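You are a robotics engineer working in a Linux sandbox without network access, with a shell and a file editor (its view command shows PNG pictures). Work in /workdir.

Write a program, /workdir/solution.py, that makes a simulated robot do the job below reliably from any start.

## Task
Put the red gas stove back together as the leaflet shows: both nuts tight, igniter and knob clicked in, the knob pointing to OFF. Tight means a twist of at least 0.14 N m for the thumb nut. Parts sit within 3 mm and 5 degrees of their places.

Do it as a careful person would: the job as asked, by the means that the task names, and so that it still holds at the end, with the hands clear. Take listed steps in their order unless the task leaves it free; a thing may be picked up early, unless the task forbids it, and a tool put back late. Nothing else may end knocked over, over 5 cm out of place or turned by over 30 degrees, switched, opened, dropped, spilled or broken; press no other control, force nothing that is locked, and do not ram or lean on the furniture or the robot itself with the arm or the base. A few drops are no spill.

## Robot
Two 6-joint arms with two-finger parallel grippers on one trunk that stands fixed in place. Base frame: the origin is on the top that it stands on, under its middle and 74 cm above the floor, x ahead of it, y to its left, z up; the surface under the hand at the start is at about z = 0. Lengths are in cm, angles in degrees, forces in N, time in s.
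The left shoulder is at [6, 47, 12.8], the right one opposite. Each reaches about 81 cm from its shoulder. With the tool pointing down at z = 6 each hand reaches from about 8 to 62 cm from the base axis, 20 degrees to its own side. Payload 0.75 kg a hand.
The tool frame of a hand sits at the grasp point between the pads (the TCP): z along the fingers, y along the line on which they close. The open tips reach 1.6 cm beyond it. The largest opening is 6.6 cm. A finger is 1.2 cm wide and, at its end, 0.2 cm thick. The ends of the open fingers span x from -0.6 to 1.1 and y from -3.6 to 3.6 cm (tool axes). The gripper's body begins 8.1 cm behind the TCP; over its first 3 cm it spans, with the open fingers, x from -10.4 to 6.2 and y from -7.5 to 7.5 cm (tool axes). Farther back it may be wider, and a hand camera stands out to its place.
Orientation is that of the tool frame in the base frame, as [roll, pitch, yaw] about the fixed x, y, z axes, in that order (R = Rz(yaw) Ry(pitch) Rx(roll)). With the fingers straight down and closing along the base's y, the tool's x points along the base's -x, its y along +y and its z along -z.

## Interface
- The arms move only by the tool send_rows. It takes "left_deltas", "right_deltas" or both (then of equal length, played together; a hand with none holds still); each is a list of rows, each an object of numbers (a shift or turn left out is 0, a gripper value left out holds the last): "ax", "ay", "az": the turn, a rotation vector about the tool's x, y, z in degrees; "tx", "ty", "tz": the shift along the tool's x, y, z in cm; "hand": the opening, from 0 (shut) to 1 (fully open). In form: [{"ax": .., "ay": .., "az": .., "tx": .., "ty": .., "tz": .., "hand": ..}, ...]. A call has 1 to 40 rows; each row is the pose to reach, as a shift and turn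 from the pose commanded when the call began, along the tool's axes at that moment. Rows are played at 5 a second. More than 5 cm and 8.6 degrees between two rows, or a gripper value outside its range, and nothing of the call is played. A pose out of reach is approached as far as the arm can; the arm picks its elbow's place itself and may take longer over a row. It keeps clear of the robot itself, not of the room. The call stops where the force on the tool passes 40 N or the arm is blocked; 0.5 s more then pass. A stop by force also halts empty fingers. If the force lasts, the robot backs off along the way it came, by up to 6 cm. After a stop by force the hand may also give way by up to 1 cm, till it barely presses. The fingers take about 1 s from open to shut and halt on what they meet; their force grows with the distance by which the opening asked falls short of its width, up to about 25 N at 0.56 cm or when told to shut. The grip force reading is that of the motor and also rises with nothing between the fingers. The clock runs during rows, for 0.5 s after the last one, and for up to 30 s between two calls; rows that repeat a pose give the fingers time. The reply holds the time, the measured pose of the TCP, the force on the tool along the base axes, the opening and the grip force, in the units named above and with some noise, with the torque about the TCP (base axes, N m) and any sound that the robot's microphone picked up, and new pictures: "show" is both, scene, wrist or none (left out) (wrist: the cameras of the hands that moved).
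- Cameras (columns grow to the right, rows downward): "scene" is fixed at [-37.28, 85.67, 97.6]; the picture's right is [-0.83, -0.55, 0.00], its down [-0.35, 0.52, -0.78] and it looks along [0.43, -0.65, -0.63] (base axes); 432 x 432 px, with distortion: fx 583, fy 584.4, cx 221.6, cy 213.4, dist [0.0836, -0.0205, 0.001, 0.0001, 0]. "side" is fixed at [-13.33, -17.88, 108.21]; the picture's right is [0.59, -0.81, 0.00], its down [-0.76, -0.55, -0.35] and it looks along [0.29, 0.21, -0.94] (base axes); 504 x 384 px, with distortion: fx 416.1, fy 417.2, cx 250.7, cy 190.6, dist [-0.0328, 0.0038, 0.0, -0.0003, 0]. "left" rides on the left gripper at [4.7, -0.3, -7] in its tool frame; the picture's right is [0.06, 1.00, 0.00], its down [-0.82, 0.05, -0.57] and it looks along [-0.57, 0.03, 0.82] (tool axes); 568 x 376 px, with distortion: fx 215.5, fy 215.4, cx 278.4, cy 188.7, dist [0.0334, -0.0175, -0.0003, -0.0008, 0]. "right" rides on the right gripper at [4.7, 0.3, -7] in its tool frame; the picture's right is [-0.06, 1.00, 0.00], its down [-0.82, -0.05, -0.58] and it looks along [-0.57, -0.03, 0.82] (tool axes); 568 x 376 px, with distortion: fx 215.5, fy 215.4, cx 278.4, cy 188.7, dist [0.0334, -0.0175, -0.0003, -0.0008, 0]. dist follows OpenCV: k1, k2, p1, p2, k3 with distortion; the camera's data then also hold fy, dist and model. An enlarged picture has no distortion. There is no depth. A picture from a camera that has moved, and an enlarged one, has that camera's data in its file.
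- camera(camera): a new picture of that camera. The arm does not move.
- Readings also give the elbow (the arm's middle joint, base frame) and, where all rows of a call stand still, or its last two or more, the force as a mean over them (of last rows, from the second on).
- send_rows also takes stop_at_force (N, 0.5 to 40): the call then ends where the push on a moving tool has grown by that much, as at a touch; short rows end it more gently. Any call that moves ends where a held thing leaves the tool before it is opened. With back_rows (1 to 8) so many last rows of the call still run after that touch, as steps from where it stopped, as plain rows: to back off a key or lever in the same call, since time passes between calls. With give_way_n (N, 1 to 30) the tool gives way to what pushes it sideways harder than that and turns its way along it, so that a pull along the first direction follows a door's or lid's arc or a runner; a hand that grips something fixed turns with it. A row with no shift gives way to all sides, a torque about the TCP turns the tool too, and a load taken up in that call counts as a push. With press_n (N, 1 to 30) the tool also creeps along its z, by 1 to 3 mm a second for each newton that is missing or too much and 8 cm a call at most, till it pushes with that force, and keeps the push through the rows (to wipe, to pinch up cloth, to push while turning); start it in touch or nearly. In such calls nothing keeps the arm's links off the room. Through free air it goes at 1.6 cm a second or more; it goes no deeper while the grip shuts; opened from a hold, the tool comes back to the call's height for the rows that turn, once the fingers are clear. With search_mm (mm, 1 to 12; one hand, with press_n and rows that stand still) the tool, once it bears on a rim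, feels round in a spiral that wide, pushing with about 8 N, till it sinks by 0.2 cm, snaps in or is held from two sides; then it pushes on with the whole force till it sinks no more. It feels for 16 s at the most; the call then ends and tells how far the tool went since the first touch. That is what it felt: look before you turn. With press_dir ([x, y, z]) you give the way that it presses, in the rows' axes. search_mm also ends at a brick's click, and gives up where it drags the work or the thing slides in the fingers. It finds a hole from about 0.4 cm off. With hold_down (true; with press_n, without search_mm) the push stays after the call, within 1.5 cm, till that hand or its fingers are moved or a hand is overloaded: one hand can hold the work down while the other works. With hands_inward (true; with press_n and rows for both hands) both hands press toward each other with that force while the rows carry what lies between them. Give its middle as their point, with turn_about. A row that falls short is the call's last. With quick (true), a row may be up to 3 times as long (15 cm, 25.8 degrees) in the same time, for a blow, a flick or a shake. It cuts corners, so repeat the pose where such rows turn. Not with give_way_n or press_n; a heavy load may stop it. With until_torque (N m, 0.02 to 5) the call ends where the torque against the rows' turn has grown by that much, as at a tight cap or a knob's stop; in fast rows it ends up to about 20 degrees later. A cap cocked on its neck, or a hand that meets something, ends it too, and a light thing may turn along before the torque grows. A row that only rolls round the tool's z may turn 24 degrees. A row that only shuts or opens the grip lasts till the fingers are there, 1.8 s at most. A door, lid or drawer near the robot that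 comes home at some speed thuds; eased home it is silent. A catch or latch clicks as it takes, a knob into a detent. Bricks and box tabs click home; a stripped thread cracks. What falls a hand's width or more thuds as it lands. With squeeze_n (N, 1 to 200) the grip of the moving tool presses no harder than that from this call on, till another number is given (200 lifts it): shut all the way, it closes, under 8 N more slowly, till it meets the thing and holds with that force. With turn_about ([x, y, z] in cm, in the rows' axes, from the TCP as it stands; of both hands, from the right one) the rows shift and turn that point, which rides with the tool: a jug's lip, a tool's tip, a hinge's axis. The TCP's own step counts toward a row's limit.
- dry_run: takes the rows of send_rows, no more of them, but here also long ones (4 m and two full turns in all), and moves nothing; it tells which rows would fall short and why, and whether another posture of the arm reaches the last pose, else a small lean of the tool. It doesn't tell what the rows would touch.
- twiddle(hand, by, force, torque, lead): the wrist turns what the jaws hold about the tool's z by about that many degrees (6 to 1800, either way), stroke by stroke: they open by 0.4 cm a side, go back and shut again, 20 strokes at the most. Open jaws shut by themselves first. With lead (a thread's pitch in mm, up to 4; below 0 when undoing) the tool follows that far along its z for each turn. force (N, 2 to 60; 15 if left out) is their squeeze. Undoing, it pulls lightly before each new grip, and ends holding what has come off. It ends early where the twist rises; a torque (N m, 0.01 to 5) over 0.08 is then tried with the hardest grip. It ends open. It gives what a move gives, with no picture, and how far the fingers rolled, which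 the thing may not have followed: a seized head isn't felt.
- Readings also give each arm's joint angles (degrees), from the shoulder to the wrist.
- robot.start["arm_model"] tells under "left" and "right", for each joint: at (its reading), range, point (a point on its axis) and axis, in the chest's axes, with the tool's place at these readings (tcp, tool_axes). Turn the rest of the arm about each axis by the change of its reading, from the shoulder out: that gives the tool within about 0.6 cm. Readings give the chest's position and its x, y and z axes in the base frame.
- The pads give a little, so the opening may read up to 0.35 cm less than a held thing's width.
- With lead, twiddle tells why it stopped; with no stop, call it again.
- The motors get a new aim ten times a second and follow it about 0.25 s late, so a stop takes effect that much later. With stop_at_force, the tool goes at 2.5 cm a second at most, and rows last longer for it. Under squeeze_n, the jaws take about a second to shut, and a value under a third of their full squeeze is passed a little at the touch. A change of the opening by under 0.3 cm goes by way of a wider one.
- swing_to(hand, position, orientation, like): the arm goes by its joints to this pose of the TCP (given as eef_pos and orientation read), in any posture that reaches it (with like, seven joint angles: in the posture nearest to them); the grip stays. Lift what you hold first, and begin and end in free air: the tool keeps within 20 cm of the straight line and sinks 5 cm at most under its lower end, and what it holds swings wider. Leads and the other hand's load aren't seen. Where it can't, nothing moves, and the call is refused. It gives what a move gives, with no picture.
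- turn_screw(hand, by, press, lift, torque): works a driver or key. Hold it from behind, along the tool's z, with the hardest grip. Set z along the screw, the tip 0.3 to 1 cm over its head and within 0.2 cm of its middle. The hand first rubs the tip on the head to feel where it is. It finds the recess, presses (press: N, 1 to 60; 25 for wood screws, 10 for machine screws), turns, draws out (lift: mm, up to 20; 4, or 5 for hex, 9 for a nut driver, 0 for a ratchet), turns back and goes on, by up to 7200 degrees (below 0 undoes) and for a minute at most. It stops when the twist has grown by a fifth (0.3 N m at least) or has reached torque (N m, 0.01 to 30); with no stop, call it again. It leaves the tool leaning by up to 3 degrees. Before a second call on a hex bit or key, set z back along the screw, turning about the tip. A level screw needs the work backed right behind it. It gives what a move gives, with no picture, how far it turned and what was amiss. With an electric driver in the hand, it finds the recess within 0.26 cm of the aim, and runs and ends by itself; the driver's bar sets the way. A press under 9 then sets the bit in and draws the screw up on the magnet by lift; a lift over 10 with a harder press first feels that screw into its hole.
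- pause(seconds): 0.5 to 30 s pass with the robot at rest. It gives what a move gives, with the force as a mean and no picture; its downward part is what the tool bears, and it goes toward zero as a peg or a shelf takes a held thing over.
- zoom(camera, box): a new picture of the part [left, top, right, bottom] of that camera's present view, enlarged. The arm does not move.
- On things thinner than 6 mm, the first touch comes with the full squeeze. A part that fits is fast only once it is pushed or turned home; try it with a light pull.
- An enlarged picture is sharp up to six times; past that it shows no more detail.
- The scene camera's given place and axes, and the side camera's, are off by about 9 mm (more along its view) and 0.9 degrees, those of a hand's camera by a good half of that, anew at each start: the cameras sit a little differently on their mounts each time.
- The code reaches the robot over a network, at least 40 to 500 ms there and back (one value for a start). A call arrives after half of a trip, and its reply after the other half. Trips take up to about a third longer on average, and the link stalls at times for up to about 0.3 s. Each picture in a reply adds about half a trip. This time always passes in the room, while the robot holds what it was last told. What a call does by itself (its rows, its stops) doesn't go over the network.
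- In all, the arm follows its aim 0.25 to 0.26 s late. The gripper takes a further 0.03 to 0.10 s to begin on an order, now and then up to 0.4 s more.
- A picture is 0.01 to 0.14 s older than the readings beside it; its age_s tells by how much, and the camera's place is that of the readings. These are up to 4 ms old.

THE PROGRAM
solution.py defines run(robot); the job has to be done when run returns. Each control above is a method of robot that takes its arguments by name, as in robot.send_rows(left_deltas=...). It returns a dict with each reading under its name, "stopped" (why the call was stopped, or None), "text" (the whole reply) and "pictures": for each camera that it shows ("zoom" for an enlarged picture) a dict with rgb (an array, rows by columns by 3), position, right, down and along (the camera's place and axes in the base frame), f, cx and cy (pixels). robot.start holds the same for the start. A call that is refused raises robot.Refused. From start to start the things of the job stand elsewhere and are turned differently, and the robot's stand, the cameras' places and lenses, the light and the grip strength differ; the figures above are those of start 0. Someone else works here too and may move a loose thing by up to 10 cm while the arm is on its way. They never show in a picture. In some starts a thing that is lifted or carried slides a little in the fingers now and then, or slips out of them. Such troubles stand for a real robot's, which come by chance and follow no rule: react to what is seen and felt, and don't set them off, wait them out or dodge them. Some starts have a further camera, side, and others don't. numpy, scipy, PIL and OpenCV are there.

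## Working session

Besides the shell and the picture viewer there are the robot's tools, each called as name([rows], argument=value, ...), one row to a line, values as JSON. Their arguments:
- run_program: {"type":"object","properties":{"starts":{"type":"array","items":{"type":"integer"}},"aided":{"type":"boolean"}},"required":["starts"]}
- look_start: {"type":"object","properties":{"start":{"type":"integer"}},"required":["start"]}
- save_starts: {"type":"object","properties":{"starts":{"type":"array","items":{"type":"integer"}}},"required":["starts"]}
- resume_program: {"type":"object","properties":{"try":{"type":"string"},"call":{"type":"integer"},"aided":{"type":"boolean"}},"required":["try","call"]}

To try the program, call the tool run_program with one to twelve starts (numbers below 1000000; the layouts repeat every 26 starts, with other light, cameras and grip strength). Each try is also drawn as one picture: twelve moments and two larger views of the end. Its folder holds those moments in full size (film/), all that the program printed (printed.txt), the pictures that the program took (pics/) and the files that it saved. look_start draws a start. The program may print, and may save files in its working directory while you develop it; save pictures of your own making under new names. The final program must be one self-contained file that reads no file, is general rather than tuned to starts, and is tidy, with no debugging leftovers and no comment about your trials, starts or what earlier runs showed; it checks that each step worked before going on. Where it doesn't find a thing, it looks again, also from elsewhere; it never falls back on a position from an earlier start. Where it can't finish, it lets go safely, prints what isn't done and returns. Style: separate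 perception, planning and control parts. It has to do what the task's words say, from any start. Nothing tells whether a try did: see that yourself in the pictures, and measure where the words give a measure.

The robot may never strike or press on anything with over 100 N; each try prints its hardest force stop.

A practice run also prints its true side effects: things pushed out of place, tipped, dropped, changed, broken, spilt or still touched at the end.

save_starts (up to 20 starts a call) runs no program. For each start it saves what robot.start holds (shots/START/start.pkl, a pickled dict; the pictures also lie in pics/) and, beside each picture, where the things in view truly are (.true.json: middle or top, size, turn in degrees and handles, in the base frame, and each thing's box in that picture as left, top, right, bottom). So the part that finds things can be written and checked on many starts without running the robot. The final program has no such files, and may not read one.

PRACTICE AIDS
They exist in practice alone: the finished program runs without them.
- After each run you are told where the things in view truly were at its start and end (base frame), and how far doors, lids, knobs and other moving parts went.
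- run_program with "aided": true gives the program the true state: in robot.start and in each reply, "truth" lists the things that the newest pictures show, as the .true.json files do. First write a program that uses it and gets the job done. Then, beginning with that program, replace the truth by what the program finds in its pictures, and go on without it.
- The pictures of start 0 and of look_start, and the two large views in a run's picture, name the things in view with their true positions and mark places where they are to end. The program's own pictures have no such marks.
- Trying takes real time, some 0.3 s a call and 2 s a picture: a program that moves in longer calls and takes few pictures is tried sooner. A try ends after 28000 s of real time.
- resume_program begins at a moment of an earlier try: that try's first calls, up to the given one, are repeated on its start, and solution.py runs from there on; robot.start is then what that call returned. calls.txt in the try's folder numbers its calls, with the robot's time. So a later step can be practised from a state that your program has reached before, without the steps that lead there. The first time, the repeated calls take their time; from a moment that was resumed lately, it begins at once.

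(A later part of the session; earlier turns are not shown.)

```bash
cd /workdir && cat src/35_find.py src/40_calibration.py src/45_sight.py src/50_chain.py
```

```text
# ======================================================================================
# Perception: finding things by their colours
# ======================================================================================

# For each paint its tone less the table's, and how far that varies.
TONES = {
    'table': ((-0.1, 0.0, 0.0), (0.5, 0.07, 0.07)), 'red': ((-0.85, 1.3, 0.4), (0.6, 0.3, 0.25)),
    'steel': ((0.0, 0.23, 0.19), (0.4, 0.08, 0.09)), 'cast': ((-0.4, 0.21, 0.17), (0.45, 0.08, 0.09)),
    'floor': ((-0.95, 0.44, 0.43), (0.35, 0.17, 0.15)), 'black': ((-1.25, 0.25, 0.23), (0.42, 0.15, 0.2)),
    'brass': ((-0.45, 0.38, 1.2), (0.5, 0.1, 0.33)), 'wood': ((-0.4, 0.46, 0.77), (0.4, 0.09, 0.2)),
    'white': ((0.1, 0.23, 0.17), (0.5, 0.15, 0.1)),
}


def table_tone(pictures):
    """The tone of the table top: the bluest wide surface in these pictures."""
    tones = np.concatenate([tone(picture['rgb'][:180:4, ::4].astype(float)).reshape(-1, 3) for picture in pictures])
    blueness = -tones[:, 1:].sum(1)
    return np.median(tones[np.abs(blueness - np.percentile(blueness, 88)) < 0.05], axis=0)


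def paint_shares(view, pixels):
    """How well each paint matches at these pixels, from 0 to 1."""
    column, row = np.moveaxis(np.clip(np.rint(pixels), 0, view.size - 1).astype(int), -1, 0)
    tones = tone(view.smooth[row, column]) - view.table
    shares = np.full((*tones.shape[:-1], len(PAINTS)), 0.5, np.float32)
    for name, (mean, spread) in TONES.items():
        likeness = 1.6 * np.exp(-0.5 * (((tones - mean) / spread) ** 2).sum(-1))
        shares[..., PAINT_NAMES.index(name)] = np.minimum(likeness, 1)
    return shares


def pixel_grid(low, high, step):
    return np.stack(np.meshgrid(*(np.arange(a, b, step) for a, b in zip(low, high))), -1)


class Chart:
    """What paint the views show over a level grid, at any height, where nothing known is in the way."""

    def __init__(self, views, known, middle, half, step):
        self.step, self.layers, self.sources = step, {}, []
        self.cells = pixel_grid(np.subtract(middle, half), np.add(middle, half), step)
        for view in views:
            pixels = pixel_grid((1.5, 1.5), view.size + 2, 4)
            depth, _, _, owner = cast_rays([*view.fingers, *known], view.frame[:3, 3], view.rays(pixels).reshape(-1, 3))
            hidden = np.where(owner >= 0, depth, np.inf).reshape(pixels.shape[:2]).astype(np.float32)
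            if view.shares is None:
                view.shares = paint_shares(view, pixel_grid((0, 0), view.size, 1))
            self.sources.append((view, view.shares, cv2.erode(hidden, np.ones((3, 3)))))

    def layer(self, height):
        if height not in self.layers:
            points = np.dstack([self.cells, np.full(self.cells.shape[:2], height)])
            total = np.full((*points.shape[:2], 1), 1e-12, np.float32)
            sums = total * np.r_[0.6, np.full(len(PAINTS) - 1, 0.15)].astype(np.float32)
            for view, shares, hidden in self.sources:
                pixels = view.project(points)
                seen = np.nonzero(view.holds(pixels, 1))
                column, row = np.rint(pixels[seen]).astype(int).T
                span = np.linalg.norm(points[seen] - view.frame[:3, 3], axis=1)
                free = hidden[row // 4, column // 4] > span + 3
                weight = (free * ((view.frame[2, 3] - height) / span ** 3) ** 2)[:, None]
                total[seen] += weight
                sums[seen] += weight * shares[row, column]
            self.layers[height] = np.ascontiguousarray(np.moveaxis(sums / total, 2, 0))
        return self.layers[height]

    def mean(self, points, paints):
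        """For each cell, how well these points match their paints when their origin lies on it."""
        rows, columns = self.cells.shape[:2]
        total = np.zeros((rows, columns), np.float32)
        for (x, y), z, paint in zip(np.rint(points[:, :2] / self.step).astype(int), points[:, 2], paints):
            if abs(x) < columns and abs(y) < rows:
                part = self.layer(float(np.rint(z / 0.8) * 0.8))[paint]
                total[max(-y, 0):rows - max(y, 0), max(-x, 0):columns - max(x, 0)] += (
                    part[max(y, 0):rows + min(y, 0), max(x, 0):columns + min(x, 0)])
        return total / len(points)

    def candidates(self, solids, rest, yaws, period, count):
        """(score, pose) of the places where a body in this resting pose matches best."""
        skin = apply(rest, np.concatenate([solid.skin(1.0) for solid in solids]))
        low, high = skin.min(0)[:2], skin.max(0)[:2]
        step = np.sqrt(np.prod(high - low)) / 11
        gap = 0.6 + 0.25 * min(skin[:, 2].max(), 6)
        flat = pixel_grid(low - gap - 2 * step, high + gap + 2 * step, step)
        ground, eye = np.c_[flat.reshape(-1, 2), np.zeros(flat.size // 2)], 1e4 * UP
        rays = unit(ground - eye)
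        depth, paint, _, owner = cast_rays([(solids, rest)], eye, rays)
        tops = eye + depth[:, None] * rays
        inside = np.flatnonzero((owner == 0) & (tops[:, 2] < 10))
        away = step * cv2.distanceTransform((owner < 0).reshape(flat.shape[:2]).astype(np.uint8), cv2.DIST_L2, 5)
        outside = np.flatnonzero((away > gap) & (away < gap + 1.5 * step))
        outside = outside[::len(outside) // 40 + 1]
        scores = np.array([self.mean(apply(turn(z=yaw), tops[inside]), paint[inside])
                           * self.mean(apply(turn(z=yaw), ground[outside]), 0 * outside) ** 2 for yaw in yaws])
        found = []
        for _ in range(count):
            best = np.unravel_index(scores.argmax(), scores.shape)
            place = self.cells[best[1:]]
            found.append((float(scores[best]), shift(*place) @ turn(z=yaws[best[0]]) @ rest))
            near = np.linalg.norm(self.cells - place, axis=2) < max(4 * step, 2.0)
            alike = np.abs(wrap(np.subtract(yaws, yaws[best[0]]), period or 360)) < 35
            scores[alike[:, None, None] & near] = 0
        return found


def coverage(view, solids, frame, others):
    """How many pixels a body covers in a view, and how well they match its paints."""
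    corners = view.project(apply(frame, np.concatenate([solid.skin(3.0) for solid in solids])))
    low, high = np.clip([corners.min(0), corners.max(0)], 0, view.size - 1)
    if (high - low).min() < 2:
        return 0.0, 0.0
    step = max(np.sqrt(np.prod(high - low)) / 30, 1)
    pixels = pixel_grid(low, high, step).reshape(-1, 2)
    _, paint, _, owner = cast_rays([(solids, frame), *view.fingers, *others], view.frame[:3, 3], view.rays(pixels))
    own = np.flatnonzero(owner == 0)
    if len(own) < 4:
        return 0.0, 0.0
    return len(own) * step ** 2, float(paint_shares(view, pixels[own])[np.arange(len(own)), paint[own]].mean())


def verify(views, solids, start, known, reach=6.0):
    """Fits a body that lies on the table in the two views that show most of it; rates it from 0 to 1."""
    views = sorted(views, key=lambda view: -coverage(view, solids, start, known)[0])[:2]
    lying = pose(axes=start[:3, :3].T)
    fit = fit_pose(views, solids, start, (1, 1, 0.1, 0.3, 0.3, 10), known, reach, pivot=lying)
    areas, shares = np.array([coverage(view, solids, fit.frame, known) for view in views]).T
    return fit.support * (areas @ shares) / (areas.sum() + 20), fit.frame


# ======================================================================================
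# Perception: calibrating an arm and its camera
# ======================================================================================

def best_fit(views, solids, starts, spread, others=(), reach=8.0, enough=0.75, **options):
    """The best of the fits from several starts; the first that is good enough ends the search."""
    best = None
    for start in starts:
        fit = fit_pose(views, solids, start, spread, others, reach, **options)
        if best is None or fit.support * np.sqrt(fit.points) > best.support * np.sqrt(best.points):
            best = fit
        if best.support >= enough:
            break
    return best


def around(frame, step):
    """The frame itself, then eight frames beside it."""
    moves = sorted(itertools.product((0, -step, step), repeat=2), key=np.linalg.norm)
    return [shift(*move) @ frame for move in moves]


def find_fingers(pictures, mount, opening):
    """The camera's pose in the tool's frame, from the fingers' outline in pictures taken at several places."""
    tool = shift(z=50) @ turn(x=180)
    brightest = np.max([picture['rgb'] for picture in pictures], axis=0)
    view = View(dict(pictures[0], rgb=brightest), tool @ mount)
    fit = best_fit([view], finger_solids(opening), around(tool, 0.6), (0.5, 0.5, 0.5, 0.5, 0.5, 0.5),
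                   reach=12, enough=1.0)
    return inverse(fit.frame) @ view.frame, fit


def spot_stove(view, guess):
    """Fits the empty stove in a view whose camera may be some degrees off."""
    spread = (2, 2, 2, 4, 4, 4)
    fit = best_fit([view], CASE.solids, around(guess, 1.2), spread, reach=16, enough=0.6)
    if fit.support < 0.55:
        chart = Chart([view], [], guess[:2, 3], (32, 32), 1.0)
        for _, place in chart.candidates(CASE.solids, np.eye(4), list(range(0, 360, 10)), 360, 3):
            rival = best_fit([view], CASE.solids, around(place, 1.2), spread, reach=16, enough=0.6)
            fit = max(fit, rival, key=lambda entry: entry.support)
    return fit


def whitener(information, floor):
    """Turns a pose's error into independent errors of unit size."""
    covariance = np.linalg.inv(information) + np.diag(np.repeat(floor, 3) ** 2.0)
    return np.linalg.cholesky(np.linalg.inv(covariance)).T


def calibrate(chain, mount, finger_fit, sightings, stove):
    """Joint offsets, camera mount and stove pose that best explain (joints, stove in camera, fit) sightings."""
    doubt = np.r_[0.5, 0.5, 0.5, 1.5, 1.5, 1.5, np.full(6, np.inf), np.inf, np.inf, 0.1, 0.05, 0.05, np.inf]
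    finger_weight = whitener(finger_fit.information, (0.03, 0.05))
    weights = [whitener(fit.information, (0.05, 0.12)) for _, _, fit in sightings]

    def errors(state):
        camera = inverse(from_vector(state[6:12])) @ mount
        placed = stove @ from_vector(state[12:])
        seen = [weight @ to_vector(inverse(chain.forward(joints + state[:6]) @ camera @ sight) @ placed)
                for (joints, sight, _), weight in zip(sightings, weights)]
        return np.concatenate([state / doubt, finger_weight @ state[6:12], *seen])

    result = least_squares(errors, np.zeros(18), loss='soft_l1', f_scale=2.0)
    state, misfits = result.x, np.linalg.norm(result.fun[24:].reshape(-1, 6), axis=1)
    return state[:6], inverse(from_vector(state[6:12])) @ mount, stove @ from_vector(state[12:]), misfits


# ======================================================================================
# Perception: keeping the scene up to date
# ======================================================================================

TABLE_TOP = (28, 0), (44, 72)  # middle and half size of where things may be


class Sight:
    """Finds things in views and keeps their poses in step with what the views show."""

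    def __init__(self, scene):
        self.scene = scene

    def whole(self, thing):
        """The solids of a thing with all that rides on it, and the other bodies."""
        riders = [other for other in self.scene.things if other.rides_on(thing)]
        solids = thing.kind.solids + [solid.moved(inverse(thing.frame) @ rider.frame)
                                      for rider in riders for solid in rider.kind.solids]
        return solids, self.scene.obstacles(thing, *riders)

    def rivals(self, views, thing, middle, half, count=4):
        """(quality, pose) of the likeliest places of a thing on this part of the table, the best first."""
        solids, others = self.whole(thing)
        kind, large = thing.kind, thing.kind.size > 30
        chart = Chart(views, others, middle, half, 1.0 if large else 0.5)
        found = []
        for rest in (np.eye(4), *kind.lying):
            period = kind.period if rest[2, 2] > 0.9 else 360
            yaws = (-10, 0, 10) if kind is LEAFLET else np.arange(0, period or 1, 10 if kind.size > 6 else 30)
            found += [verify(views, solids, place, others, 16 if large else 6)
                      for _, place in chart.candidates(solids, rest, list(yaws), period, count)]
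        return sorted(found, key=lambda entry: -entry[0])

    def search(self, views, thing, middle=TABLE_TOP[0], half=TABLE_TOP[1], least=0.28):
        """Looks for a thing on the table; tells whether it is there."""
        quality, frame = self.rivals(views, thing, middle, half)[0]
        if quality < least:
            return False
        thing.put(shift(z=-frame[2, 3]) @ levelled(frame) if frame[2, 2] > 0.9 else frame)
        return True

    def fit(self, view, thing, pivot, spread, shifts=((0, 0, 0),), reach=10.0):
        """Fits a thing from these shifts of its pose; shifts and spread are along the axes of the pivot."""
        solids, others = self.whole(thing)
        start = thing.frame
        starts = [pivot @ pose(move) @ inverse(pivot) @ start for move in shifts]
        if thing.kind is NUT and view.enlarged:
            solids, starts = KNURLED, [frame @ turn(z=angle) for frame in starts for angle in (0, 4, 8)]
        fit = best_fit([view], solids, starts, spread, others, reach, pivot=inverse(start) @ pivot)
        if not thing.kind.period:
            fit.frame = fit.frame @ turn(z=-rotation_vector(inverse(start) @ fit.frame)[2])
        return fit

    def track(self, view, thing, across, height, tilt, yaw, least=0.4, step=0.0, reach=10.0):
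        """Moves a resting thing to where the view shows it, given these doubts; tells whether it is there."""
        shifts = [frame[:3, 3] for frame in around(np.eye(4), step)] if step else [np.zeros(3)]
        fit = self.fit(view, thing, pose(apply(thing.frame, thing.kind.middle * UP)),
                       (across, across, height, tilt, tilt, yaw), shifts, reach)
        if fit.support < least or fit.points < 12:
            return False
        thing.put(fit.frame if thing.kind is CASE else slid(thing.frame, fit.frame), thing.holder)
        return True

    def track_held(self, view, thing, least=0.3):
        """Corrects the pose of a thing in the hand, where it can slide and turn between the pads."""
        pivot = thing.holder.frame @ pose(thing.kind.pad)
        fit = self.fit(view, thing, pivot, (0.1, 0.06, 0.1, 1.0, 2.0, 2.0))
        if fit.support < 0.5:
            shifts = [(x, 0, z) for x in (0, -0.3, 0.3) for z in (0, 0.4)]
            wide = self.fit(view, thing, pivot, (0.3, 0.06, 0.3, 1.5, 8.0, 2.0), shifts, 16)
            if wide.support > fit.support + 0.08:
                fit = wide
        if fit.support >= least:
            thing.put(fit.frame, thing.holder)
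        return fit.support >= least

    def read_pointer(self, view, knob):
        """Turns the knob's pose by half a turn if its white mark is at the other end."""
        marks = [[(end * x, 0, 2.8) for x in np.linspace(0.5, 1.3, 9)] for end in (1, -1)]
        ahead, behind = view.colours(view.project(apply(knob.frame, marks))).mean((1, 2))
        if behind > ahead:
            knob.local = knob.local @ turn(z=180)


# ======================================================================================
# Planning: the arms' kinematics
# ======================================================================================

class Chain:
    """One arm. Its joints: waist, shoulder (0 = upright), elbow (0 = straight), roll, pitch, roll."""

    LOWEST = np.array([-170, -85, 12, -170, 12, -168])
    HIGHEST = np.array([170, 77, 163, 170, 123, 168])

    def __init__(self, model, chest):
        shoulder, elbow, wrist = (np.array(model['point'][n]) for n in (1, 3, 5))
        self.shoulder = shoulder + chest
        self.links = distance(shoulder, elbow), distance(elbow, wrist), distance(wrist, model['tcp'])

    def frames(self, joints):
        """The poses of the elbow, the wrist and the tool."""
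        elbow = pose(self.shoulder) @ turn(z=joints[0]) @ turn(y=joints[1]) @ shift(z=self.links[0])
        wrist = elbow @ turn(y=joints[2]) @ shift(z=self.links[1])
        return elbow, wrist, wrist @ turn(z=joints[3]) @ turn(y=joints[4]) @ pose(
            self.links[2] * UP, rotation(joints[5] * UP))

    def forward(self, joints):
        return self.frames(joints)[2]

    def solve(self, tool):
        """The joints for a pose of the tool, elbow up; beyond its reach the elbow comes out straight."""
        upper, fore, hand = self.links
        wrist = tool[:3, 3] - hand * tool[:3, 2] - self.shoulder
        bend = np.arccos(np.clip((wrist @ wrist - upper ** 2 - fore ** 2) / (2 * upper * fore), -1, 1))
        lean = np.arctan2(np.hypot(*wrist[:2]), wrist[2]) - np.arctan2(fore * np.sin(bend), upper + fore * np.cos(bend))
        waist = heading(wrist)
        rest = (rotation(waist * UP) @ rotation((0, np.degrees(lean + bend), 0))).T @ tool[:3, :3]
        return np.r_[waist, np.degrees([lean, bend, np.arctan2(rest[1, 2], rest[0, 2]),
                                        np.arccos(np.clip(rest[2, 2], -1, 1)), np.arctan2(rest[2, 1], -rest[2, 0])])]

    def room(self, joints):
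        """Degrees left to the nearest joint limit."""
        return float(np.minimum(joints - self.LOWEST, self.HIGHEST - joints).min())

    def slopes(self, joints, point):
        """How a point of the tool shifts for each degree of each joint (3 x 6)."""
        here = apply(self.forward(joints), point)
        return np.array([apply(self.forward(joints + 0.1 * axis), point) - here for axis in np.eye(6)]).T / 0.1
```

```bash
cd /workdir && cat src/60_plans.py src/70_arm.py
```

```text
# ======================================================================================
# Planning: grasps and ways
# ======================================================================================

# Poses for looking at a place: (distance short of it, height, lean, roll).
CALIBRATION_POSES = [(6, 20, 0, 0), (6, 19, 0, 75), (6, 19, 0, -75), (13, 15, 25, 0),
                     (10, 24, 8, 0), (8, 21, 10, 45), (8, 21, 10, -45)]
SEARCH_POSES = [(6, 20, 0, 0), (0, 22, 0, 90), (0, 22, 0, -90), (14, 26, 5, 0)]
STROKE = 70  # how far the hand turns a nut before it takes a new grip
# Where to aim beside a seat, one try after the other.
PECKS = [(0, 0), (0, 0), *(0.09 * rotation(angle * UP)[:2, 0] for angle in (0, 180, 90, 270))]


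def hand_pose(position, azimuth=0.0, lean=0.0):
    """The tool pointing down, its camera looking along azimuth; a lean points the fingers that way too."""
    return pose(position) @ turn(z=azimuth) @ turn(y=180 - lean)


def outpost(arm, bearing, radius, height, lean=0.0, roll=0.0):
    """A pose of the hand at this bearing and distance from the arm's stand."""
    place = arm.chain.shoulder * (1, 1, 0) + radius * rotation(bearing * UP)[:, 0] + height * UP
    return hand_pose(place, bearing + roll, lean)


def raised(frame, height):
    return shift(z=height) @ frame


def drawn_in(arm, tool, least_bend=18):
    """The pose itself, or the nearest one toward the shoulder that the arm reaches."""
    inward = pose(0.25 * unit((arm.chain.shoulder - tool[:3, 3]) * (1, 1, 0)))
    for _ in range(200):
        if arm.chain.solve(tool)[2] > least_bend:
            break
        tool = inward @ tool
    return tool


def clearance(tool, opening, obstacles):
    """The room round the hand in cm; its body counts with 1 cm less than its fingers, and 2 cm is plenty."""
    return min(least_gap(apply(tool, finger_points(opening)), obstacles, 2.0),
               least_gap(apply(tool, HAND_POINTS), obstacles, 3.0) - 1.0)


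def backed_off(arm, tool, obstacles):
    """The pose itself, or the nearest one toward the shoulder that is in reach and has plenty of room."""
    tool = drawn_in(arm, tool)
    inward = pose(unit((arm.chain.shoulder - tool[:3, 3]) * (1, 1, 0)) + 0.3 * UP)
    for _ in range(25):
        if clearance(tool, FULL_OPENING, obstacles) >= 2:
            break
        tool = inward @ tool
    return tool


def headroom(points, obstacles, room):
    """How far the points must rise to have that much room."""
    return next((height for height in np.arange(0, 9, 0.5) if least_gap(points + height * UP, obstacles, room) >= room), 9)


def plan_way(arm, goal, obstacles, load=None):
    """Joint readings that lead over the obstacles to the goal; load holds the points of a held thing."""
    outline = np.concatenate([finger_points(arm.opening), HAND_POINTS, *([] if load is None else [load])])
    chain = arm.chain

    def room(joints):
        return least_gap(apply(chain.forward(joints + arm.offsets), outline), obstacles, 3.0)

    def climb(tool, height, radius):
        rise = max(height - tool[2, 3], 0)
        steps = [arm.solve(drawn_in(arm, raised(tool, part))) for part in np.linspace(0, rise, int(rise / 3) + 2)[1:]]
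        top = drawn_in(arm, raised(tool, rise))
        inward = (chain.shoulder - top[:3, 3]) * (1, 1, 0)
        if np.linalg.norm(inward) > radius:
            steps.append(arm.solve(pose(inward - radius * unit(inward)) @ top))
        return [np.clip(step, chain.LOWEST + 2, chain.HIGHEST - 2) for step in steps]

    end = arm.solve(goal)
    ends = room(arm.joints), room(end)
    ways = [[end]] + [climb(arm.frame, height, radius) + climb(goal, height, radius)[::-1] + [end]
                      for height in (10, 15, 20, 25, 31) for radius in (np.inf, 33)]
    best, best_slack = None, -np.inf
    for way in ways:
        steps = np.concatenate([np.linspace(a, b, int(np.abs(b - a).max() / 3) + 2)[1:]
                                for a, b in zip([arm.joints, *way], way)])
        places = np.array([apply(chain.forward(step + arm.offsets), TIPS) for step in steps])
        asides = [np.linalg.norm((places - apply(tool, TIPS))[:, :2], axis=1) for tool in (arm.frame, goal)]
        needed = np.minimum(np.minimum(*(0.8 * gap - 0.15 + 0.3 * aside for gap, aside in zip(ends, asides))), 2.5)
        slack = min(room(step) - need for step, need in zip(steps, needed))
        if slack > best_slack:
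            best, best_slack = way, slack
        if slack >= 0:
            break
    if best_slack < -1.5:
        raise Trouble(f'no free way for the {arm.side} arm')
    return best


@dataclass
class Move:
    """One arm takes a thing, seen as source, with the tool at grasp in its frame, and brings it to the seat."""

    arm: object
    grasp: np.ndarray
    source: np.ndarray
    seat: Seat
    cost: float


def grasps(kind, most_lean):
    """(cost, tool in the thing's frame) for the ways to hold it."""
    return [((lean / 15) ** 2 + 0.3 * (lean < 0), hand_pose(point, azimuth, lean) @ pose(-kind.pad))
            for point, azimuth in kind.grips for lean in (0, 8, 16, 24, 32, 40, -8, -16, -24, -32, -40)
            if abs(lean) <= most_lean]


def strain(arm, tool):
    """A cost for how near to its limits the arm is at this pose and just above it."""
    joints = arm.chain.solve(tool)
    room = min(arm.chain.room(joints), arm.chain.room(arm.chain.solve(raised(tool, 2.5))))
    return np.inf if room < 2 else max(14 - room, 0) ** 2 / 40 + (joints[5] / 200) ** 2 + (joints[3] / 100) ** 2


def best_turn(arm, kind, frame, grasp, obstacles):
    """(cost, pose) of the best among the equal poses of a thing, for the hand to be at it."""
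    best = np.inf, frame
    options = [(strain(arm, frame @ spin @ grasp), frame @ spin) for spin in kind.turns]
    for cost, option in sorted(options, key=lambda entry: entry[0]):
        if cost >= best[0]:
            break
        room = clearance(option @ grasp, kind.gape, obstacles)
        if room > 0.05:
            best = min(best, (cost + 0.2 / room, option), key=lambda entry: entry[0])
    return best


def best_seating(arm, kind, seat, grasp, obstacles):
    """(cost, pose) of the best way for a held thing to sit in its seat."""
    if not seat.rolls:
        return best_turn(arm, kind, seat.frame, grasp, obstacles)
    options = [seat.frame @ turn(z=angle - yaw_of(grasp)) for angle in seat.rolls]
    return min(((max(strain(arm, option @ grasp @ turn(z=roll)) for roll in (0, STROKE)), option) for option in options),
               key=lambda entry: entry[0])


def plan_move(arms, kind, source, seat, obstacles):
    """The best way for one of the arms to bring a thing from source to the seat, or None."""
    best = None
    for extra, grasp in sorted(grasps(kind, seat.lean), key=lambda entry: entry[0]):
        for arm in arms:
            if best and extra >= best.cost:
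                return best
            taking, taken = best_turn(arm, kind, source, grasp, obstacles)
            if np.isfinite(taking):
                cost = extra + taking + best_seating(arm, kind, seat, grasp, obstacles)[0]
                if cost < (best.cost if best else np.inf):
                    best = Move(arm, grasp, taken, seat, cost)
    return best


def table_stops(scene, thing, arms):
    """Free places on the table to set a thing down in between, the handiest for all arms first."""
    obstacles, stops = scene.obstacles(thing), []
    for x, y in itertools.product(np.arange(2, 54, 2.5), np.arange(-45, 46, 2.5)):
        reaches = [np.hypot(*(arm.chain.shoulder[:2] - (x, y))) for arm in arms]
        if max(reaches) < 68 and min(reaches) > 22:
            column = [(x, y, z) for z in (0.5, 2, 4, 8)]
            room = min(solid.gap(apply(inverse(frame), column)).min() for solids, frame in obstacles for solid in solids)
            room -= thing.kind.size / 2
            if room > 2:
                stops.append((max(max(reaches) - 54, 0) + 8 / room, x, y))
    return [Seat(None, shift(x, y)) for _, x, y in sorted(stops)]


def plan_step(scene, arms, thing, seat, spare_seats=()):
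    """The next move toward the seat: straight there, or to a stop from which either arm takes it on."""
    obstacles, detour = scene.obstacles(thing), 6.0
    best = plan_move(arms, thing.kind, thing.frame, seat, obstacles)
    if best is None or best.cost > detour:
        least = best.cost if best else np.inf
        stops = list(spare_seats)
        if thing.kind.stands:
            stops += table_stops(scene, thing, arms)[:12:2] + table_stops(scene, thing, [nearest(arms, thing.frame)])[:3]
        for stop in stops:
            second = plan_move(arms, thing.kind, stop.frame, seat, obstacles)
            first = second and second.cost + detour < least and plan_move(arms, thing.kind, thing.frame, stop, obstacles)
            if first and first.cost + second.cost + detour < least:
                best, least = first, first.cost + second.cost + detour
    return best


def nearest(arms, frame):
    return min(arms, key=lambda arm: distance(arm.chain.shoulder, frame[:3, 3]))


# ======================================================================================
# Control: one arm
# ======================================================================================

class Arm:
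    """Moves one hand to true poses, allowing for its calibration and for the friction in its joints."""

    STIFFNESS = np.radians([43.0, 265.0, 227.0, 10.0, 37.0, 10.4])  # N m per degree
    ROW_SHIFT, ROW_TURN = 4.6, 8.0

    def __init__(self, robot, side):
        self.robot, self.side, self.sign = robot, side, 1 if side == 'left' else -1
        self.nominal, self.chain = (Chain(robot.start['arm_model'][side], np.array(robot.start['chest position']))
                                    for _ in range(2))
        self.offsets = np.zeros(6)
        self.learnt = np.zeros((2, 6))
        self.sounds = []
        self.table = None
        self.note(robot.start)
        self.mount = inverse(self.read) @ View(robot.start['pictures'][side]).frame
        self.command = self.joints.copy()

    def note(self, reply):
        axes = Rotation.from_euler('xyz', reply[self.side + '_orientation'], degrees=True).as_matrix()
        self.read = pose(reply[self.side + '_eef_pos'], axes)
        self.joints = self.nominal.solve(self.read)
        self.opening = reply[self.side + '_width']
        self.sounds += [line for line in reply['text'].splitlines() if line.startswith('heard')]
        self.reply = reply

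    @property
    def frame(self):
        """The true pose of the tool."""
        return self.chain.forward(self.joints + self.offsets)

    def rebase(self, change):
        """Shifts the arm's idea of where it stands, and turns it about the vertical."""
        self.chain.shoulder = apply(change, self.chain.shoulder)
        self.offsets[0] += yaw_of(change)

    def solve(self, tool):
        """The joint readings at which the tool truly has this pose."""
        return self.chain.solve(tool) - self.offsets

    def slopes(self, point):
        return self.chain.slopes(self.joints + self.offsets, point)

    def error(self, goal, point):
        """Where a point of the tool is, less where it would be at the goal."""
        return apply(self.frame, point) - apply(goal, point)

    # ---- friction ----

    def lags(self, joints):
        """How far each joint comes to rest from its command, after moving up (row 0) or down (row 1)."""
        lean = np.sin(np.radians(joints[1]))
        return self.learnt + [[-0.15, 0.05 + 0.35 * lean, -0.1, -0.08, -0.25, -0.12],
                              [0.15, max(1.25 + 1.9 * lean, 0.2), 0.8, 0.08, 0.25, 0.12]]

    def aim(self, joints, motion):
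        """The command that brings the joints here in the course of this motion."""
        up, down = self.lags(joints)
        share = np.clip(motion / 0.04, -1, 1)
        return joints - (up + down) / 2 - share * (up - down) / 2

    def learn(self, goal, motion):
        moved = np.flatnonzero(np.abs(motion) >= 0.04)
        self.learnt[(motion[moved] < 0).astype(int), moved] += 0.25 * np.clip((self.joints - goal)[moved], -0.6, 0.6)
        self.learnt = np.clip(self.learnt, -1.5, 1.5)

    # ---- calls ----

    def rows_to(self, start, end):
        """Joint commands from start to end, as many as the limits of a row ask for."""
        for count in itertools.count(1):
            steps = np.linspace(start, end, count + 1)
            frames = [self.nominal.forward(step) for step in steps]
            moves = np.array([to_vector(inverse(a) @ b) for a, b in zip(frames, frames[1:])])
            if (np.linalg.norm(moves.reshape(-1, 2, 3), axis=2) <= (self.ROW_SHIFT, self.ROW_TURN)).all():
                return list(steps[1:])

    def play(self, moves, openings=None, **options):
        """Sends poses, given in the frame of the commanded one, as rows."""
        rows = [dict(zip(('tx', 'ty', 'tz', 'ax', 'ay', 'az'), map(float, to_vector(move)))) for move in moves]
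        if openings is not None:
            for row, opening in zip(rows, np.broadcast_to(openings, len(rows))):
                row['hand'] = float(np.clip(opening / FULL_OPENING, 0, 1))
        self.note(self.robot.send_rows(**{self.side + '_deltas': rows}, **options))

    def send(self, commands, opening=None, **options):
        """Plays joint commands."""
        steps = [step for a, b in zip([self.command, *commands], commands) for step in self.rows_to(a, b)]
        for first in range(0, len(steps), 40):
            back, part = inverse(self.nominal.forward(self.command)), steps[first:first + 40]
            self.play([back @ self.nominal.forward(step) for step in part], opening, **options)
            self.command = part[-1]
            self.check_run()

    def check_run(self):
        if self.reply['stopped'] or 'out of reach' in self.reply['text']:
            reason = self.reply['stopped'] or 'out of reach'
            self.take_stock()
            raise Trouble(f'the {self.side} arm stopped: {reason}')

    def take_stock(self):
        """Makes the command a known one again after a call that did not run as sent."""
        if 'commanded pose is now the measured one' in self.reply['text']:
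            self.command = self.joints.copy()
        else:
            self.swing(self.aim(self.joints, np.zeros(6)))

    def swing(self, joints):
        """Goes by the joints to an absolute command; rows count from there on."""
        tool = self.nominal.forward(joints)
        angles = Rotation.from_matrix(tool[:3, :3]).as_euler('xyz', degrees=True)
        self.note(self.robot.swing_to(hand=self.side, position=tool[:3, 3].tolist(), orientation=angles.tolist(),
                                      like=[0, 0, 0, 90, 0, 90, 0]))
        self.command = np.array(joints, float)

    # ---- motions ----

    def follow(self, path, opening=None, free=True, hold=1, **options):
        """Runs through joint readings, then eases the command so that nothing creeps on."""
        path = [self.joints, *path]
        commands = [self.aim(b, b - a) for a, b in zip(path, path[1:])]
        motion = path[-1] - path[-2]
        if len(path) > 2:
            commands.insert(0, self.aim(path[0], path[1] - path[0]))
        self.send(commands + commands[-1:] * hold + [self.aim(path[-1], 0 * motion)], opening, **options)
        if free:
            self.learn(path[-1], motion)

    def line(self, start, end, step):
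        """Joint readings along a straight line, about step cm apart."""
        move = to_vector(inverse(start) @ end)
        count = int(max(np.linalg.norm(move[:3]) / step, np.linalg.norm(move[3:]) / 7)) + 1
        return [self.solve(drawn_in(self, blend(start, end, n / count), 12)) for n in range(1, count + 1)]

    def move(self, goal, step=1.0, **options):
        self.follow(self.line(self.frame, goal, step), **options)

    def rise(self, height, step=0.6, **options):
        self.move(raised(self.frame, height), step, free=False, **options)

    def nudged(self, point, move, which):
        """Joint readings that shift a point of the tool as nearly by move as the chosen joints can."""
        result = self.joints.copy()
        result[which] += np.linalg.lstsq(self.slopes(point)[:len(move), which], move, rcond=None)[0]
        return result

    def settle(self, goal, point, within, heights, tries=5):
        """Corrects the pose till the point is that near its goal across, and between these heights over it.

        Small errors are taken out by the wrist alone, which sticks least.
        """
        for _ in range(tries):
            error = self.error(goal, point)
            aside, askew = np.hypot(*error[:2]), angle_between(goal, self.frame)
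            if askew > 1.5 or aside > 0.35 or not heights[0] < error[2] < heights[1]:
                self.follow([self.solve(goal)], hold=2)
            elif aside > within:
                self.follow([self.nudged(point, -error[:2], [3, 4])], hold=2)
            else:
                return

    def land(self, goal, point, within=0.05):
        """From just over the goal, lowers the point onto it by the shoulder alone, which drifts least."""
        for tries_left in range(5, -1, -1):
            error, slope = self.error(goal, point), self.slopes(point)[:, 1]
            miss = error[:2] - slope[:2] * error[2] / slope[2]
            if np.hypot(*miss) < within * (1.75 - 0.15 * tries_left) or not tries_left:
                break
            self.follow([self.nudged(point, -miss, [3, 4])], hold=2)
        drop = np.eye(6)[1] * (max(error[2], 0) + 0.2) / -slope[2]
        self.follow([self.joints + drop * share for share in (0.35, 0.7, 1)], free=False)

    def give(self, point):
        """The turn of each joint, in degrees, that one newton of downward push at this point takes."""
        return -self.slopes(point)[2] / 100 / np.radians(1) / self.STIFFNESS

    def sink(self, goal, point):
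        """Lowers the point in gentle steps till it is at the goal's height or is held up; tells how high it is then."""
        longest = np.clip(-8 * self.slopes(point)[2] @ self.give(point), 0.3, 0.7)
        height, stalls = self.error(goal, point)[2], 0
        while height > 0.04 and stalls < 2:
            step = min(height + 0.15, longest)
            self.move(raised(self.frame, -step), 0.25, free=False)
            before, height = height, self.error(goal, point)[2]
            stalls += before - height < 0.3 * step
        return height

    def press(self, force, point):
        """Bears down with about this force for a moment."""
        base, push = self.aim(self.joints, np.array([0, 1, 1, 0, 0, 0])), force * self.give(point)
        self.send([base + share * push for share in (0.3, 0.65, 1, 1, 1)] + [base])

    def grip(self, opening, **options):
        self.send([self.command] * 2, opening, **options)

    def roll(self, angle, opening, **options):
        """Sets the fingers, then rolls the wrist alone; gives the twist about the vertical that is left."""
        shares = np.linspace(0, 1, int(abs(angle) / 23.5) + 2)
        self.play([turn(z=angle * share) for share in (*shares, 1)], opening, **options)
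        self.command = self.command + angle * np.eye(6)[5]
        self.check_run()
        return self.reply[self.side + '_wrist_torque'][2]

    # ---- camera ----

    def view(self, picture, joints=None, opening=None):
        """A picture as a view, taken here and now or else at these readings."""
        tool = self.frame if joints is None else self.chain.forward(joints + self.offsets)
        return View(picture, tool @ self.mount, [(finger_solids(opening or self.opening), tool)], self.table)

    def look(self):
        """The picture that came with the last move, else a new one."""
        if self.side not in (self.reply.get('pictures') or ()):
            self.reply = dict(self.reply, pictures=self.robot.camera(camera=self.side)['pictures'])
        return self.view(self.reply['pictures'][self.side])

    def zoom(self, points):
        """An enlarged view of these points and their surroundings."""
        whole = self.view(self.robot.start['pictures'][self.side])
        pixels = np.clip(whole.project(points), 0, whole.size)
        low, high = pixels.min(0), pixels.max(0)
        share = np.clip(((high - low + 30) / whole.size).max() * 1.15, 1 / 4.5, 1)
        if share > 0.7:
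            return self.look()
        half = share * whole.size / 2
        middle = np.clip((low + high) / 2, half, whole.size - half)
        window = [int(value) for value in np.r_[middle - half, middle + half]]
        return self.view(self.robot.zoom(camera=self.side, box=window)['pictures']['zoom'])
```

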